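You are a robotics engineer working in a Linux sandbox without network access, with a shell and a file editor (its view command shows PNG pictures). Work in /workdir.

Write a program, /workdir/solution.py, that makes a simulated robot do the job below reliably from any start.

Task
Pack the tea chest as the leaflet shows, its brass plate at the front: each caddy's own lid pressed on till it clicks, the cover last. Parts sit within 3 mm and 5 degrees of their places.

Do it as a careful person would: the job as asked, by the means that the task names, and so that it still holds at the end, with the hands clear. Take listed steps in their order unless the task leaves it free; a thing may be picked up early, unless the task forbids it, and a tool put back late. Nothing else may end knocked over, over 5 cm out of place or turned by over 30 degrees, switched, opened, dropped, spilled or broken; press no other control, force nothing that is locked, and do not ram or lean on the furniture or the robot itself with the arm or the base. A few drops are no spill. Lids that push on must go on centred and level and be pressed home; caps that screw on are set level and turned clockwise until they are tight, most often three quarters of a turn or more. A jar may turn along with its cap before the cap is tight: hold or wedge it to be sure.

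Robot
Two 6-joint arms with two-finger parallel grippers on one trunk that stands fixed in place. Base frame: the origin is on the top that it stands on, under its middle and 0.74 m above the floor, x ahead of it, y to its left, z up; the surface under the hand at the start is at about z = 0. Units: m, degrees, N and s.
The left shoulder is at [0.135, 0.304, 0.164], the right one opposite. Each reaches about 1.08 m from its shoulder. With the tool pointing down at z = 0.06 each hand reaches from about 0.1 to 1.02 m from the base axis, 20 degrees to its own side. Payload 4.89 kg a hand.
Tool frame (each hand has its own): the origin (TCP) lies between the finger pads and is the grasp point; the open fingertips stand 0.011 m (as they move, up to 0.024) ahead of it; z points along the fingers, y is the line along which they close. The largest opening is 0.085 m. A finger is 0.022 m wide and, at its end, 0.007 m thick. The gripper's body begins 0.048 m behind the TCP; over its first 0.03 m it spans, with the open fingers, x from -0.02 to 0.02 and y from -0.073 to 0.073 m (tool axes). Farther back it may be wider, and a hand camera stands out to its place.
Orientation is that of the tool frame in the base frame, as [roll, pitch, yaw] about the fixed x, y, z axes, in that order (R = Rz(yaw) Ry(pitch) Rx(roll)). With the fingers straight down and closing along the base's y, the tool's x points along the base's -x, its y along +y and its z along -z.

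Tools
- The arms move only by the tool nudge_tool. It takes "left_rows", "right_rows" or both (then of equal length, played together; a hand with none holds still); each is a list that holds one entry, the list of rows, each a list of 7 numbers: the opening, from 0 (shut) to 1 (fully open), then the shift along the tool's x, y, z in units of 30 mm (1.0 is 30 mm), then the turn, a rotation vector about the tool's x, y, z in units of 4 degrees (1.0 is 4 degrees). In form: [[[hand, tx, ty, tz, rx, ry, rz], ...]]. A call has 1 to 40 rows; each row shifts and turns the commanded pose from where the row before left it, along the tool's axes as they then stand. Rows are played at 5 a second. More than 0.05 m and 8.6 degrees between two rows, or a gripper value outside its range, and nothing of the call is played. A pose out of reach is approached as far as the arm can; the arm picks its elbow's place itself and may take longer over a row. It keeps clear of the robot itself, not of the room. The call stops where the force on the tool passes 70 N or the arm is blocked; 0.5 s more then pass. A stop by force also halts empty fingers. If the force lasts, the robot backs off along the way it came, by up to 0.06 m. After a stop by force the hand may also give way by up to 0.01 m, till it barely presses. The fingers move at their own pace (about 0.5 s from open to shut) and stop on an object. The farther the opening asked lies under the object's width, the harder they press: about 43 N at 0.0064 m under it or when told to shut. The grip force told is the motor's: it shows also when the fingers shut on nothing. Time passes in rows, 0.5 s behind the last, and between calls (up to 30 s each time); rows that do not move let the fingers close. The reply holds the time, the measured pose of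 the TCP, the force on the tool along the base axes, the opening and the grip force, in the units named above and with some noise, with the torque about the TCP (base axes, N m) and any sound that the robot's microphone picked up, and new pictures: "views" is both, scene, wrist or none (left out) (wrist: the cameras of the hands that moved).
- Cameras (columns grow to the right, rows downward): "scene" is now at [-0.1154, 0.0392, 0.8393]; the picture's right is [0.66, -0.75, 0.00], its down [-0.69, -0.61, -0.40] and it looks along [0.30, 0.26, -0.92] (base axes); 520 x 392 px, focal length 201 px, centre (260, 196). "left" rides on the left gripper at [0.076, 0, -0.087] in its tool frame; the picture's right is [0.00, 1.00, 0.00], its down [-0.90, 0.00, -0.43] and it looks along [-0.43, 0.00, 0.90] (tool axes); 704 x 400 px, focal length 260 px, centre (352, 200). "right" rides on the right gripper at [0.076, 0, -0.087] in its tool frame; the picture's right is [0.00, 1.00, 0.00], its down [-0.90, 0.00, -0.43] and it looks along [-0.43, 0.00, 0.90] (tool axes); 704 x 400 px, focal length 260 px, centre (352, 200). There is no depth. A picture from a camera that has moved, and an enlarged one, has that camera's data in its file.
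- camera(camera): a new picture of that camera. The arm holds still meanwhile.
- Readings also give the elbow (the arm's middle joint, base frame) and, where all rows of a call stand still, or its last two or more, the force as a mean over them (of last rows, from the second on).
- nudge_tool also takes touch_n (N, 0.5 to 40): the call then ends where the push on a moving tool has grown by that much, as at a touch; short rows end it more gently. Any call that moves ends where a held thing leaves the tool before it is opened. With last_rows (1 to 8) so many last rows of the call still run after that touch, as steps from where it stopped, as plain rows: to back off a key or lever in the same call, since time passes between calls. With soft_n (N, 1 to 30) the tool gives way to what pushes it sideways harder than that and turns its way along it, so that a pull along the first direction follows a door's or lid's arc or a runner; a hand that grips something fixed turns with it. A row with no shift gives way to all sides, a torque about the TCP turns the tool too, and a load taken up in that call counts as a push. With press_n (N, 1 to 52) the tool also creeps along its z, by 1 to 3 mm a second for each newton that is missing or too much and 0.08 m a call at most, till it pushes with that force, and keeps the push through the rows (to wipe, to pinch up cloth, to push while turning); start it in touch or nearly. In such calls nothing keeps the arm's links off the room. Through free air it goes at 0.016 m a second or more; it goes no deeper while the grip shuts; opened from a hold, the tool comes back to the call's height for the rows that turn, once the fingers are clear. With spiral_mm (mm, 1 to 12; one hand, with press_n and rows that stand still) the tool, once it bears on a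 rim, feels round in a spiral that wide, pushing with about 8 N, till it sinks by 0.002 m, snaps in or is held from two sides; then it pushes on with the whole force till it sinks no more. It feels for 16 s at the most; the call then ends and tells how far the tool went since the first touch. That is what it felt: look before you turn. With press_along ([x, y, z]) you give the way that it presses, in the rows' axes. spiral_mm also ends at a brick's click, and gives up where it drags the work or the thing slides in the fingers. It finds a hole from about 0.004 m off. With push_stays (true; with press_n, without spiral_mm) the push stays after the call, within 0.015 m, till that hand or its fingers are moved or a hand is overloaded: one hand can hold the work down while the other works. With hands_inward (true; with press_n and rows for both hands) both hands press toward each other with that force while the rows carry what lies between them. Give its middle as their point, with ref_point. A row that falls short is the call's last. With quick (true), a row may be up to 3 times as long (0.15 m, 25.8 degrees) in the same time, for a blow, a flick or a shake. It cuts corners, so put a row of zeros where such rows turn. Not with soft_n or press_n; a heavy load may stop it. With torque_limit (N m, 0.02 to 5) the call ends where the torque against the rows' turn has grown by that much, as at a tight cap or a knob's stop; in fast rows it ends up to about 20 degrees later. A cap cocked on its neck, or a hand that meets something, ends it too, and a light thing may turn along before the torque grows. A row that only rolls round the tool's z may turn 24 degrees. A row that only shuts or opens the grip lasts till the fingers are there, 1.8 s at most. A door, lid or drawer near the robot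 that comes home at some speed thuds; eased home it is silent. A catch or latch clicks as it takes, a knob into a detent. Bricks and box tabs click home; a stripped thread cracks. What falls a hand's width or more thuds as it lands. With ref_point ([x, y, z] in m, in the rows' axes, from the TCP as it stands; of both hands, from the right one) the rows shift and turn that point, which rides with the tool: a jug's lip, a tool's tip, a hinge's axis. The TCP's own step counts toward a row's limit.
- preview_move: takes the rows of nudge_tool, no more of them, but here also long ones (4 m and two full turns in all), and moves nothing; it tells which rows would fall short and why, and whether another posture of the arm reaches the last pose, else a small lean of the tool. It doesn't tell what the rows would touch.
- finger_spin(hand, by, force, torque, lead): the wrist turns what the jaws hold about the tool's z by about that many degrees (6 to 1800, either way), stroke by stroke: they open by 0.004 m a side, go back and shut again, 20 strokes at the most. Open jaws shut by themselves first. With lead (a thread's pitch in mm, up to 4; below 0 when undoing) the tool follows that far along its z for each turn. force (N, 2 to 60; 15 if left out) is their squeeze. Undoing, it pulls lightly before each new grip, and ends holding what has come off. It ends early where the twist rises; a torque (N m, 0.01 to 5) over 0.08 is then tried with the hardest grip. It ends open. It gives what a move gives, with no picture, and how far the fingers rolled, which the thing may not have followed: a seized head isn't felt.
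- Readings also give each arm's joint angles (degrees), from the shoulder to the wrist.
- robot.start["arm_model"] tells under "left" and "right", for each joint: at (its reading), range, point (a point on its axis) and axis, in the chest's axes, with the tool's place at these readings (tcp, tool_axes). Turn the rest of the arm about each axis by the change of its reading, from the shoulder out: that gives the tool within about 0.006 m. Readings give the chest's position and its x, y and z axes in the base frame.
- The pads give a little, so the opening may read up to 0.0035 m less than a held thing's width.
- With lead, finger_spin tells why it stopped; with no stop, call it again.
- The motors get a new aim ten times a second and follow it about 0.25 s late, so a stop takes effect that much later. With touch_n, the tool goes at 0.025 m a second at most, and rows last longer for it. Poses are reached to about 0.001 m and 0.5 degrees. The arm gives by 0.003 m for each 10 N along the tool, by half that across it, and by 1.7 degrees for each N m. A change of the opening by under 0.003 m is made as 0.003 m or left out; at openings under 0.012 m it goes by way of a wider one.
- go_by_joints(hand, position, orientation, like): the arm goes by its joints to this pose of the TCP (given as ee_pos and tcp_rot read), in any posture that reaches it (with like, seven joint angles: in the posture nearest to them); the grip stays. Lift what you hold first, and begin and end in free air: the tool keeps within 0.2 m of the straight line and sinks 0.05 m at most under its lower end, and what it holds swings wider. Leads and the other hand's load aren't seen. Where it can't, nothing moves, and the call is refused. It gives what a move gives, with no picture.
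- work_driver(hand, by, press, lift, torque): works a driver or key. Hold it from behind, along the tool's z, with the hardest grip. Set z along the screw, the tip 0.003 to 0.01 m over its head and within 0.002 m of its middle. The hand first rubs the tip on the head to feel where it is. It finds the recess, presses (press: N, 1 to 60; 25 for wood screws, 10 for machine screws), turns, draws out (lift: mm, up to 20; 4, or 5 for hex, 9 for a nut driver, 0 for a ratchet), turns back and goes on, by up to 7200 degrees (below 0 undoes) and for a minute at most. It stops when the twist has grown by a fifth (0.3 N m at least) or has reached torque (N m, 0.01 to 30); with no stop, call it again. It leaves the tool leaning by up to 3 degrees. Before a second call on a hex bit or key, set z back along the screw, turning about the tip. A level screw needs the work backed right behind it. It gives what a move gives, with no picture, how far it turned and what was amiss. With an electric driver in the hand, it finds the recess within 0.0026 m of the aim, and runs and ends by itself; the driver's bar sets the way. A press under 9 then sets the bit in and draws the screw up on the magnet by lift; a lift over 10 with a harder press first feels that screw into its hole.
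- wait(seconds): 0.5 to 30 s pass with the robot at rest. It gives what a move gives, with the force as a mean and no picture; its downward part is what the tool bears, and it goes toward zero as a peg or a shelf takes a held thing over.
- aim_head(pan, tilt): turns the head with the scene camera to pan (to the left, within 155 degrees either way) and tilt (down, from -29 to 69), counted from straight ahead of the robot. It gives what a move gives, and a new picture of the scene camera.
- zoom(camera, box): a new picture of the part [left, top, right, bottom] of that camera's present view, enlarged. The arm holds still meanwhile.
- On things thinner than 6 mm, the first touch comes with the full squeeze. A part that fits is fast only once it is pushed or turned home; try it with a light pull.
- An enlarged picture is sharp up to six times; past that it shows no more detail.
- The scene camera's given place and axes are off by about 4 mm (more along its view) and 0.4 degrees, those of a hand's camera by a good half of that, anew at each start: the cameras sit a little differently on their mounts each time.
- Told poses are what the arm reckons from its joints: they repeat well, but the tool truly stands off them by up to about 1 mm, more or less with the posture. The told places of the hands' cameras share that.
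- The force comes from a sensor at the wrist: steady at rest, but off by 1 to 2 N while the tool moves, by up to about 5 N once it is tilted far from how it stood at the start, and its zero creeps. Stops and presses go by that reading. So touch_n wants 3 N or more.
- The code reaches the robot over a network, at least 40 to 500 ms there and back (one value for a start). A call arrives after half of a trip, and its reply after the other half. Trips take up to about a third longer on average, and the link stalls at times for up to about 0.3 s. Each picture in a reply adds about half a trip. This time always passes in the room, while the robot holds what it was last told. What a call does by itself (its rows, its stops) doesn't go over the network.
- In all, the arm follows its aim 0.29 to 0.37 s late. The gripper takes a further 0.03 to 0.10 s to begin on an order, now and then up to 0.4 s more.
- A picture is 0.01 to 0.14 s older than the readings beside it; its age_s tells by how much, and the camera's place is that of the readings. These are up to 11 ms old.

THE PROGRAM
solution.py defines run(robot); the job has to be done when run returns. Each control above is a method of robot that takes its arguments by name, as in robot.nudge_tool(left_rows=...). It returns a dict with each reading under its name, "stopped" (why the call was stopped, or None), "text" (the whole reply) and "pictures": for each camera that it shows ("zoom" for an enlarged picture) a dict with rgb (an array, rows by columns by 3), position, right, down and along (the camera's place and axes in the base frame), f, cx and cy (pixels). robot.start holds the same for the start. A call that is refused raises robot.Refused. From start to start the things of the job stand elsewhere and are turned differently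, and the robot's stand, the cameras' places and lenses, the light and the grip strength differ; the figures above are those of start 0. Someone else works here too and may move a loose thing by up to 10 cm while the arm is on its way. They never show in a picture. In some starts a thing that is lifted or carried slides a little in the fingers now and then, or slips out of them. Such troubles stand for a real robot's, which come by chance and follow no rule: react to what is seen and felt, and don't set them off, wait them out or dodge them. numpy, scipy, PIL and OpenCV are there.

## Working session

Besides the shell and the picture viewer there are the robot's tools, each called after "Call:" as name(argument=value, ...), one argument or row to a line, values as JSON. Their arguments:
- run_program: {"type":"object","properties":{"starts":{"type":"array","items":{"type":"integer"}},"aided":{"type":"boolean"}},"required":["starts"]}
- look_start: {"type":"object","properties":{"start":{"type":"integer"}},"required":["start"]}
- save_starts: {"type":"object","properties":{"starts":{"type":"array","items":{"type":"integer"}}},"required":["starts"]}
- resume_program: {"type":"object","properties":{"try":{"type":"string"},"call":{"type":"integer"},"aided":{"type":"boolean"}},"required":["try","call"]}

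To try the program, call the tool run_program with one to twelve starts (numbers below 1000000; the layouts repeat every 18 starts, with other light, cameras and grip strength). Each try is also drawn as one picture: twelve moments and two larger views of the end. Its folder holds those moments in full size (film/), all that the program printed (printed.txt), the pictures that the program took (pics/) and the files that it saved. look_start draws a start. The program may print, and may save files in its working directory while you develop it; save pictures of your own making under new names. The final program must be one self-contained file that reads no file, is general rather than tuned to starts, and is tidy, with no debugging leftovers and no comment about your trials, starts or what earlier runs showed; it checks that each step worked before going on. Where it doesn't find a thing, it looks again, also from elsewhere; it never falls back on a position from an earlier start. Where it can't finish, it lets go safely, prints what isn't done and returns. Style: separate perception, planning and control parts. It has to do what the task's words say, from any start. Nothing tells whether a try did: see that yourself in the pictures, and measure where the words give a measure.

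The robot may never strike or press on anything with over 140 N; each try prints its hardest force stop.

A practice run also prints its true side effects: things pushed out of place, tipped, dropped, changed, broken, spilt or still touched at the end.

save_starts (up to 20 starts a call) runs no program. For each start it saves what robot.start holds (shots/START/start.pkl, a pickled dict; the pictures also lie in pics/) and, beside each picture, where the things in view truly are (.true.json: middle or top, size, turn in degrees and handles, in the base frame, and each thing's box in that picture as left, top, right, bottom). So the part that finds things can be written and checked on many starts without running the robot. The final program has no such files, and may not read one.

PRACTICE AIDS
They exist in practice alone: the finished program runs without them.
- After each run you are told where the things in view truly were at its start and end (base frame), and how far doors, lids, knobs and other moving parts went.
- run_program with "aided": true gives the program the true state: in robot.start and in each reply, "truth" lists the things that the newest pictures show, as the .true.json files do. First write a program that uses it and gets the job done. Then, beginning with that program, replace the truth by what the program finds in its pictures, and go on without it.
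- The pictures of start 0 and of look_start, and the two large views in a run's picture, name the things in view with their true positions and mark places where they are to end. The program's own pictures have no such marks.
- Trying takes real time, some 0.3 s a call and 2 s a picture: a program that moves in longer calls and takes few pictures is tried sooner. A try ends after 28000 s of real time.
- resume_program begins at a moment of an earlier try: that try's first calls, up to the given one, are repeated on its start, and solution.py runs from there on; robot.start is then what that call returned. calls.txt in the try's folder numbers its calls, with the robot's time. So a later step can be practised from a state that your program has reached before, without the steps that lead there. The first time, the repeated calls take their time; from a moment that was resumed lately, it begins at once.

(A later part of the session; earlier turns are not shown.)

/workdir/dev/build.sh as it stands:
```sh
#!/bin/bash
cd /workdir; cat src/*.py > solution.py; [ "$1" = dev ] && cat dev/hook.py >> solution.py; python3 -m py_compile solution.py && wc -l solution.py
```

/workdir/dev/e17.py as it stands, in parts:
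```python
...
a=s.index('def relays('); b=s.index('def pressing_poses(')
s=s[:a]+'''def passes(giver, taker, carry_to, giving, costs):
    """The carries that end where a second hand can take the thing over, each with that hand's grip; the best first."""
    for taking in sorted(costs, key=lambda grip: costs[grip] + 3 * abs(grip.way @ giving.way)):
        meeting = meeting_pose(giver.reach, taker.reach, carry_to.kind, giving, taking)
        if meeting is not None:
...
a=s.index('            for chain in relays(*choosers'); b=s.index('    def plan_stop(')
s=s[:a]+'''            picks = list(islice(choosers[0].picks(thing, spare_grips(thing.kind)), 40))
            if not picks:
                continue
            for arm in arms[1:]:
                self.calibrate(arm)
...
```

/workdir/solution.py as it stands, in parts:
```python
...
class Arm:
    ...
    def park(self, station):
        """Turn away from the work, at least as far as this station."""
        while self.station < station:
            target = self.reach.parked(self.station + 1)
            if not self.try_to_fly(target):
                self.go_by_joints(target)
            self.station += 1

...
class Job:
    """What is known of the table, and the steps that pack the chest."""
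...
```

```bash
cd /workdir; sed -n 1,14p dev/run_collect.py | cut -c1-260; cp solution.py dev/backup/final_057.py
```

```text
def run(robot):
    L=Arm(robot,'left');R=Arm(robot,'right');T={}
    def note(q):
        for t in q['truth']: T[t['name']+(str(t['centre'][0]) if 'short' in t['name'] else '')]=t
    note(robot.start)
    assert L.park() and R.park()
    ld=T['long divider']['centre'];C=[ld[0],ld[1]-0.235,0.04]
    f=robot.start['pictures']['scene']['f']
    d=np.array([C[0]+0.29,C[1]+0.035,0.133])-[-0.1,0,0.84]
    r=robot.aim_head(pan=float(np.degrees(np.arctan2(d[1],d[0]))),tilt=float(np.degrees(np.arctan2(-d[2],np.hypot(*d[:2])))))
    k=1150/f;note(keep(robot.zoom(camera='scene',box=[260-260/k,196-196/k,260+260/k,196+196/k]),'leaflet'))
    for A,ys in ((R,(-0.2,)),(L,(0.62,0.2))):
        for y in ys:
            for x in (0.2,0.34):
```

```bash
cd /workdir; cat src/*.py > solution.py; cat >> solution.py <<'E'


def run(robot):
    job = Job(robot)
    for arm in job.arms:
        arm.park(2)
    ld = next(t for t in robot.start['truth'] if t['name'] == 'long divider')['centre']
    C = [ld[0], ld[1] - 0.235]
    f = robot.start['pictures']['scene']['f']
    d = np.array([C[0] + 0.29, C[1] + 0.035, 0.133]) - [-0.1, 0, 0.84]
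    robot.aim_head(pan=float(np.degrees(np.arctan2(d[1], d[0]))), tilt=float(np.degrees(np.arctan2(-d[2], np.hypot(*d[:2])))))
    k = 1000 / f
    r = robot.zoom(camera='scene', box=[260 - 260 / k, 196 - 196 / k, 260 + 260 / k, 196 + 196 / k])
    cv2.imwrite('leaflet_peek.png', r['pictures']['zoom']['rgb'][..., ::-1])
E
```

```text
(no output)
```

Call:
run_program(
  starts=[174,175,176,177,178],
  aided=true,
)

```text
start 174: the program ran to its end; ended at 15 s after 10 calls; force stops 0; side effects: none; picture: runs/058_start174/film.png
truly, at the start (base frame, m): long divider middle [0.337, 0.27, 0.026], turned -90.0 degrees; short divider middle [0.297, 0.27, 0.026], turned -90.0 degrees; short divider middle [0.257, 0.27, 0.026], turned -90.0 degrees; green tea caddy middle [0.328, -0.194, 0.03], turned -91.0 degrees; red tea caddy middle [0.151, -0.239, 0.03], turned -124.0 degrees; yellow tea caddy middle [0.342, -0.121, 0.03], turned -92.0 degrees; blue tea caddy middle [0.182, -0.013, 0.03], turned -124.0 degrees; white tea caddy middle [0.31, -0.308, 0.03], turned -109.0 degrees; black tea caddy middle [0.243, -0.124, 0.03], turned -126.0 degrees; chest cover middle [0.435, 0.262, 0.037], turned -95.0 degrees; green caddy lid middle [0.431, -0.322, 0.008], turned 70.0 degrees; red caddy lid middle [0.409, -0.13, 0.008], turned -90.0 degrees; yellow caddy lid middle [0.482, -0.055, 0.008], turned -119.0 degrees; blue caddy lid middle [0.469, -0.214, 0.008], turned -73.0 degrees; white caddy lid middle [0.484, -0.134, 0.008], turned -89.0 degrees; black caddy lid middle [0.457, 0.056, 0.008], turned -127.0 degrees
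truly, at the end (base frame, m): long divider middle [0.337, 0.27, 0.026], turned -90.0 degrees; short divider middle [0.297, 0.27, 0.026], turned -90.0 degrees; short divider middle [0.257, 0.27, 0.026], turned -90.0 degrees; green tea caddy middle [0.328, -0.194, 0.03], turned -91.0 degrees; red tea caddy middle [0.151, -0.239, 0.03], turned -124.0 degrees; yellow tea caddy middle [0.342, -0.121, 0.03], turned -92.0 degrees; blue tea caddy middle [0.182, -0.013, 0.03], turned -124.0 degrees; white tea caddy middle [0.31, -0.308, 0.03], turned -109.0 degrees; black tea caddy middle [0.243, -0.124, 0.03], turned -126.0 degrees; chest cover middle [0.435, 0.262, 0.037], turned -95.0 degrees; green caddy lid middle [0.431, -0.322, 0.008], turned 70.0 degrees; red caddy lid middle [0.409, -0.13, 0.008], turned -90.0 degrees; yellow caddy lid middle [0.482, -0.055, 0.008], turned -119.0 degrees; blue caddy lid middle [0.469, -0.214, 0.008], turned -73.0 degrees; white caddy lid middle [0.484, -0.134, 0.008], turned -89.0 degrees; black caddy lid middle [0.457, 0.056, 0.008], turned -127.0 degrees

start 175: the program ran to its end; ended at 13 s after 10 calls; force stops 0; side effects: none; picture: runs/058_start175/film.png
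truly, at the start (base frame, m): long divider middle [0.287, 0.67, 0.026], turned -90.0 degrees; short divider middle [0.247, 0.67, 0.026], turned -90.0 degrees; green tea caddy middle [0.297, 0.205, 0.03], turned -85.0 degrees; red tea caddy middle [0.129, 0.237, 0.03], turned -77.0 degrees; yellow tea caddy middle [0.298, 0.293, 0.03], turned -80.0 degrees; blue tea caddy middle [0.207, 0.266, 0.03], turned -92.0 degrees; white tea caddy middle [0.214, 0.084, 0.03], turned -101.0 degrees; black tea caddy middle [0.21, 0.181, 0.03], turned -80.0 degrees; chest cover middle [0.407, 0.68, 0.037], turned -90.0 degrees; green caddy lid middle [0.362, 0.125, 0.008], turned -96.0 degrees; red caddy lid middle [0.372, 0.283, 0.008], turned -83.0 degrees; yellow caddy lid middle [0.417, 0.356, 0.008], turned -82.0 degrees; blue caddy lid middle [0.429, 0.175, 0.008], turned -92.0 degrees; white caddy lid middle [0.442, 0.279, 0.008], turned -91.0 degrees; black caddy lid middle [0.404, 0.476, 0.008], turned -86.0 degrees; leaflet middle [0.593, -0.015, 0.133], turned -90.0 degrees
truly, at the end (base frame, m): long divider middle [0.287, 0.67, 0.026], turned -90.0 degrees; short divider middle [0.247, 0.67, 0.026], turned -90.0 degrees; short divider middle [0.207, 0.67, 0.026], turned -90.0 degrees; green tea caddy middle [0.297, 0.205, 0.03], turned -85.0 degrees; red tea caddy middle [0.129, 0.237, 0.03], turned -77.0 degrees; yellow tea caddy middle [0.298, 0.293, 0.03], turned -80.0 degrees; blue tea caddy middle [0.207, 0.266, 0.03], turned -92.0 degrees; white tea caddy middle [0.214, 0.084, 0.03], turned -101.0 degrees; black tea caddy middle [0.21, 0.181, 0.03], turned -80.0 degrees; chest cover middle [0.407, 0.68, 0.037], turned -90.0 degrees; green caddy lid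 middle [0.362, 0.125, 0.008], turned -96.0 degrees; red caddy lid middle [0.372, 0.283, 0.008], turned -83.0 degrees; yellow caddy lid middle [0.417, 0.356, 0.008], turned -82.0 degrees; blue caddy lid middle [0.429, 0.175, 0.008], turned -92.0 degrees; white caddy lid middle [0.442, 0.279, 0.008], turned -91.0 degrees; black caddy lid middle [0.404, 0.476, 0.008], turned -86.0 degrees

start 176: the program ran to its end; ended at 13 s after 10 calls; force stops 0; side effects: none; picture: runs/058_start176/film.png
truly, at the start (base frame, m): long divider middle [0.337, 0.27, 0.026], turned -90.0 degrees; short divider middle [0.297, 0.27, 0.026], turned -90.0 degrees; short divider middle [0.257, 0.27, 0.026], turned -90.0 degrees; green tea caddy middle [0.332, -0.2, 0.03], turned -92.0 degrees; red tea caddy middle [0.26, -0.316, 0.03], turned -71.0 degrees; yellow tea caddy middle [0.218, -0.007, 0.03], turned -71.0 degrees; blue tea caddy middle [0.212, -0.099, 0.03], turned -93.0 degrees; white tea caddy middle [0.343, -0.295, 0.03], turned -85.0 degrees; black tea caddy middle [0.207, -0.216, 0.03], turned -78.0 degrees; chest cover middle [0.447, 0.267, 0.037], turned -78.0 degrees; green caddy lid middle [0.505, -0.203, 0.008], turned -88.0 degrees; red caddy lid middle [0.341, -0.127, 0.008], turned -92.0 degrees; yellow caddy lid middle [0.492, -0.042, 0.008], turned -81.0 degrees; blue caddy lid middle [0.413, -0.11, 0.008], turned -68.0 degrees; white caddy lid middle [0.422, -0.206, 0.008], turned -88.0 degrees; black caddy lid middle [0.49, 0.033, 0.008], turned -67.0 degrees
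truly, at the end (base frame, m): long divider middle [0.337, 0.27, 0.026], turned -90.0 degrees; short divider middle [0.297, 0.27, 0.026], turned -90.0 degrees; short divider middle [0.257, 0.27, 0.026], turned -90.0 degrees; green tea caddy middle [0.332, -0.2, 0.03], turned -92.0 degrees; red tea caddy middle [0.26, -0.316, 0.03], turned -71.0 degrees; yellow tea caddy middle [0.218, -0.007, 0.03], turned -71.0 degrees; blue tea caddy middle [0.212, -0.099, 0.03], turned -93.0 degrees; white tea caddy middle [0.343, -0.295, 0.03], turned -85.0 degrees; black tea caddy middle [0.207, -0.216, 0.03], turned -78.0 degrees; chest cover middle [0.447, 0.267, 0.037], turned -78.0 degrees; green caddy lid middle [0.505, -0.203, 0.008], turned -88.0 degrees; red caddy lid middle [0.341, -0.127, 0.008], turned -92.0 degrees; yellow caddy lid middle [0.492, -0.042, 0.008], turned -81.0 degrees; blue caddy lid middle [0.413, -0.11, 0.008], turned -68.0 degrees; white caddy lid middle [0.422, -0.206, 0.008], turned -88.0 degrees; black caddy lid middle [0.49, 0.033, 0.008], turned -67.0 degrees

start 177: the program ran to its end; ended at 13 s after 10 calls; force stops 0; side effects: none; picture: runs/058_start177/film.png
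truly, at the start (base frame, m): long divider middle [0.337, 0.27, 0.026], turned -90.0 degrees; short divider middle [0.297, 0.27, 0.026], turned -90.0 degrees; short divider middle [0.257, 0.27, 0.026], turned -90.0 degrees; green tea caddy middle [0.347, -0.2, 0.03], turned -93.0 degrees; red tea caddy middle [0.25, -0.319, 0.03], turned 167.0 degrees; yellow tea caddy middle [0.336, -0.11, 0.03], turned -78.0 degrees; blue tea caddy middle [0.225, -0.125, 0.03], turned -56.0 degrees; white tea caddy middle [0.34, -0.282, 0.03], turned 57.0 degrees; black tea caddy middle [0.147, -0.066, 0.03], turned -96.0 degrees; chest cover middle [0.433, 0.262, 0.037], turned -86.0 degrees; green caddy lid middle [0.454, -0.277, 0.008], turned -83.0 degrees; red caddy lid middle [0.406, -0.117, 0.008], turned -91.0 degrees; yellow caddy lid middle [0.498, -0.046, 0.008], turned -102.0 degrees; blue caddy lid middle [0.426, -0.191, 0.008], turned -99.0 degrees; white caddy lid middle [0.502, -0.162, 0.008], turned -90.0 degrees; black caddy lid middle [0.493, 0.087, 0.008], turned -82.0 degrees
truly, at the end (base frame, m): long divider middle [0.337, 0.27, 0.026], turned -90.0 degrees; short divider middle [0.297, 0.27, 0.026], turned -90.0 degrees; short divider middle [0.257, 0.27, 0.026], turned -90.0 degrees; green tea caddy middle [0.347, -0.2, 0.03], turned -93.0 degrees; red tea caddy middle [0.25, -0.319, 0.03], turned 167.0 degrees; yellow tea caddy middle [0.336, -0.11, 0.03], turned -78.0 degrees; blue tea caddy middle [0.225, -0.125, 0.03], turned -56.0 degrees; white tea caddy middle [0.34, -0.282, 0.03], turned 57.0 degrees; black tea caddy middle [0.147, -0.066, 0.03], turned -96.0 degrees; chest cover middle [0.433, 0.262, 0.037], turned -86.0 degrees; green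 caddy lid middle [0.454, -0.277, 0.008], turned -83.0 degrees; red caddy lid middle [0.406, -0.117, 0.008], turned -91.0 degrees; yellow caddy lid middle [0.498, -0.046, 0.008], turned -102.0 degrees; blue caddy lid middle [0.426, -0.191, 0.008], turned -99.0 degrees; white caddy lid middle [0.502, -0.162, 0.008], turned -90.0 degrees; black caddy lid middle [0.493, 0.087, 0.008], turned -82.0 degrees

start 178: the program ran to its end; ended at 13 s after 10 calls; force stops 0; side effects: none; picture: runs/058_start178/film.png
truly, at the start (base frame, m): long divider middle [0.287, 0.22, 0.026], turned -90.0 degrees; short divider middle [0.247, 0.22, 0.026], turned -90.0 degrees; short divider middle [0.207, 0.22, 0.026], turned -90.0 degrees; green tea caddy middle [0.299, -0.256, 0.03], turned -84.0 degrees; red tea caddy middle [0.094, -0.239, 0.03], turned 127.0 degrees; yellow tea caddy middle [0.291, -0.187, 0.03], turned -94.0 degrees; blue tea caddy middle [0.128, -0.082, 0.03], turned -79.0 degrees; white tea caddy middle [0.254, -0.344, 0.03], turned -85.0 degrees; black tea caddy middle [0.18, -0.153, 0.03], turned -97.0 degrees; chest cover middle [0.376, 0.217, 0.037], turned -92.0 degrees; green caddy lid middle [0.444, -0.28, 0.008], turned -104.0 degrees; red caddy lid middle [0.38, -0.17, 0.008], turned -94.0 degrees; yellow caddy lid middle [0.45, -0.096, 0.008], turned -93.0 degrees; blue caddy lid middle [0.367, -0.25, 0.008], turned -90.0 degrees; white caddy lid middle [0.448, -0.177, 0.008], turned -85.0 degrees; black caddy lid middle [0.424, -0.028, 0.008], turned -82.0 degrees
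truly, at the end (base frame, m): long divider middle [0.287, 0.22, 0.026], turned -90.0 degrees; short divider middle [0.247, 0.22, 0.026], turned -90.0 degrees; short divider middle [0.207, 0.22, 0.026], turned -90.0 degrees; green tea caddy middle [0.299, -0.256, 0.03], turned -84.0 degrees; red tea caddy middle [0.094, -0.239, 0.03], turned 127.0 degrees; yellow tea caddy middle [0.291, -0.187, 0.03], turned -94.0 degrees; blue tea caddy middle [0.128, -0.082, 0.03], turned -79.0 degrees; white tea caddy middle [0.254, -0.344, 0.03], turned -85.0 degrees; black tea caddy middle [0.18, -0.153, 0.03], turned -97.0 degrees; chest cover middle [0.376, 0.217, 0.037], turned -92.0 degrees; green caddy lid middle [0.444, -0.28, 0.008], turned -104.0 degrees; red caddy lid middle [0.38, -0.17, 0.008], turned -94.0 degrees; yellow caddy lid middle [0.45, -0.096, 0.008], turned -93.0 degrees; blue caddy lid middle [0.367, -0.25, 0.008], turned -90.0 degrees; white caddy lid middle [0.448, -0.177, 0.008], turned -85.0 degrees; black caddy lid middle [0.424, -0.028, 0.008], turned -82.0 degrees
```

```bash
cd /workdir; dev/build.sh; python3 -c "
import cv2,numpy as np
ims=[cv2.imread(f'runs/058_start{s}/leaflet_peek.png') for s in range(174,179)]
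ims=[cv2.resize(i,(640,482)) for i in ims]; ims.append(0*ims[0])
cv2.imwrite('pics/a.png',np.vstack([np.hstack(ims[:3]),np.hstack(ims[3:])]))"
```

```text
2628 solution.py
```

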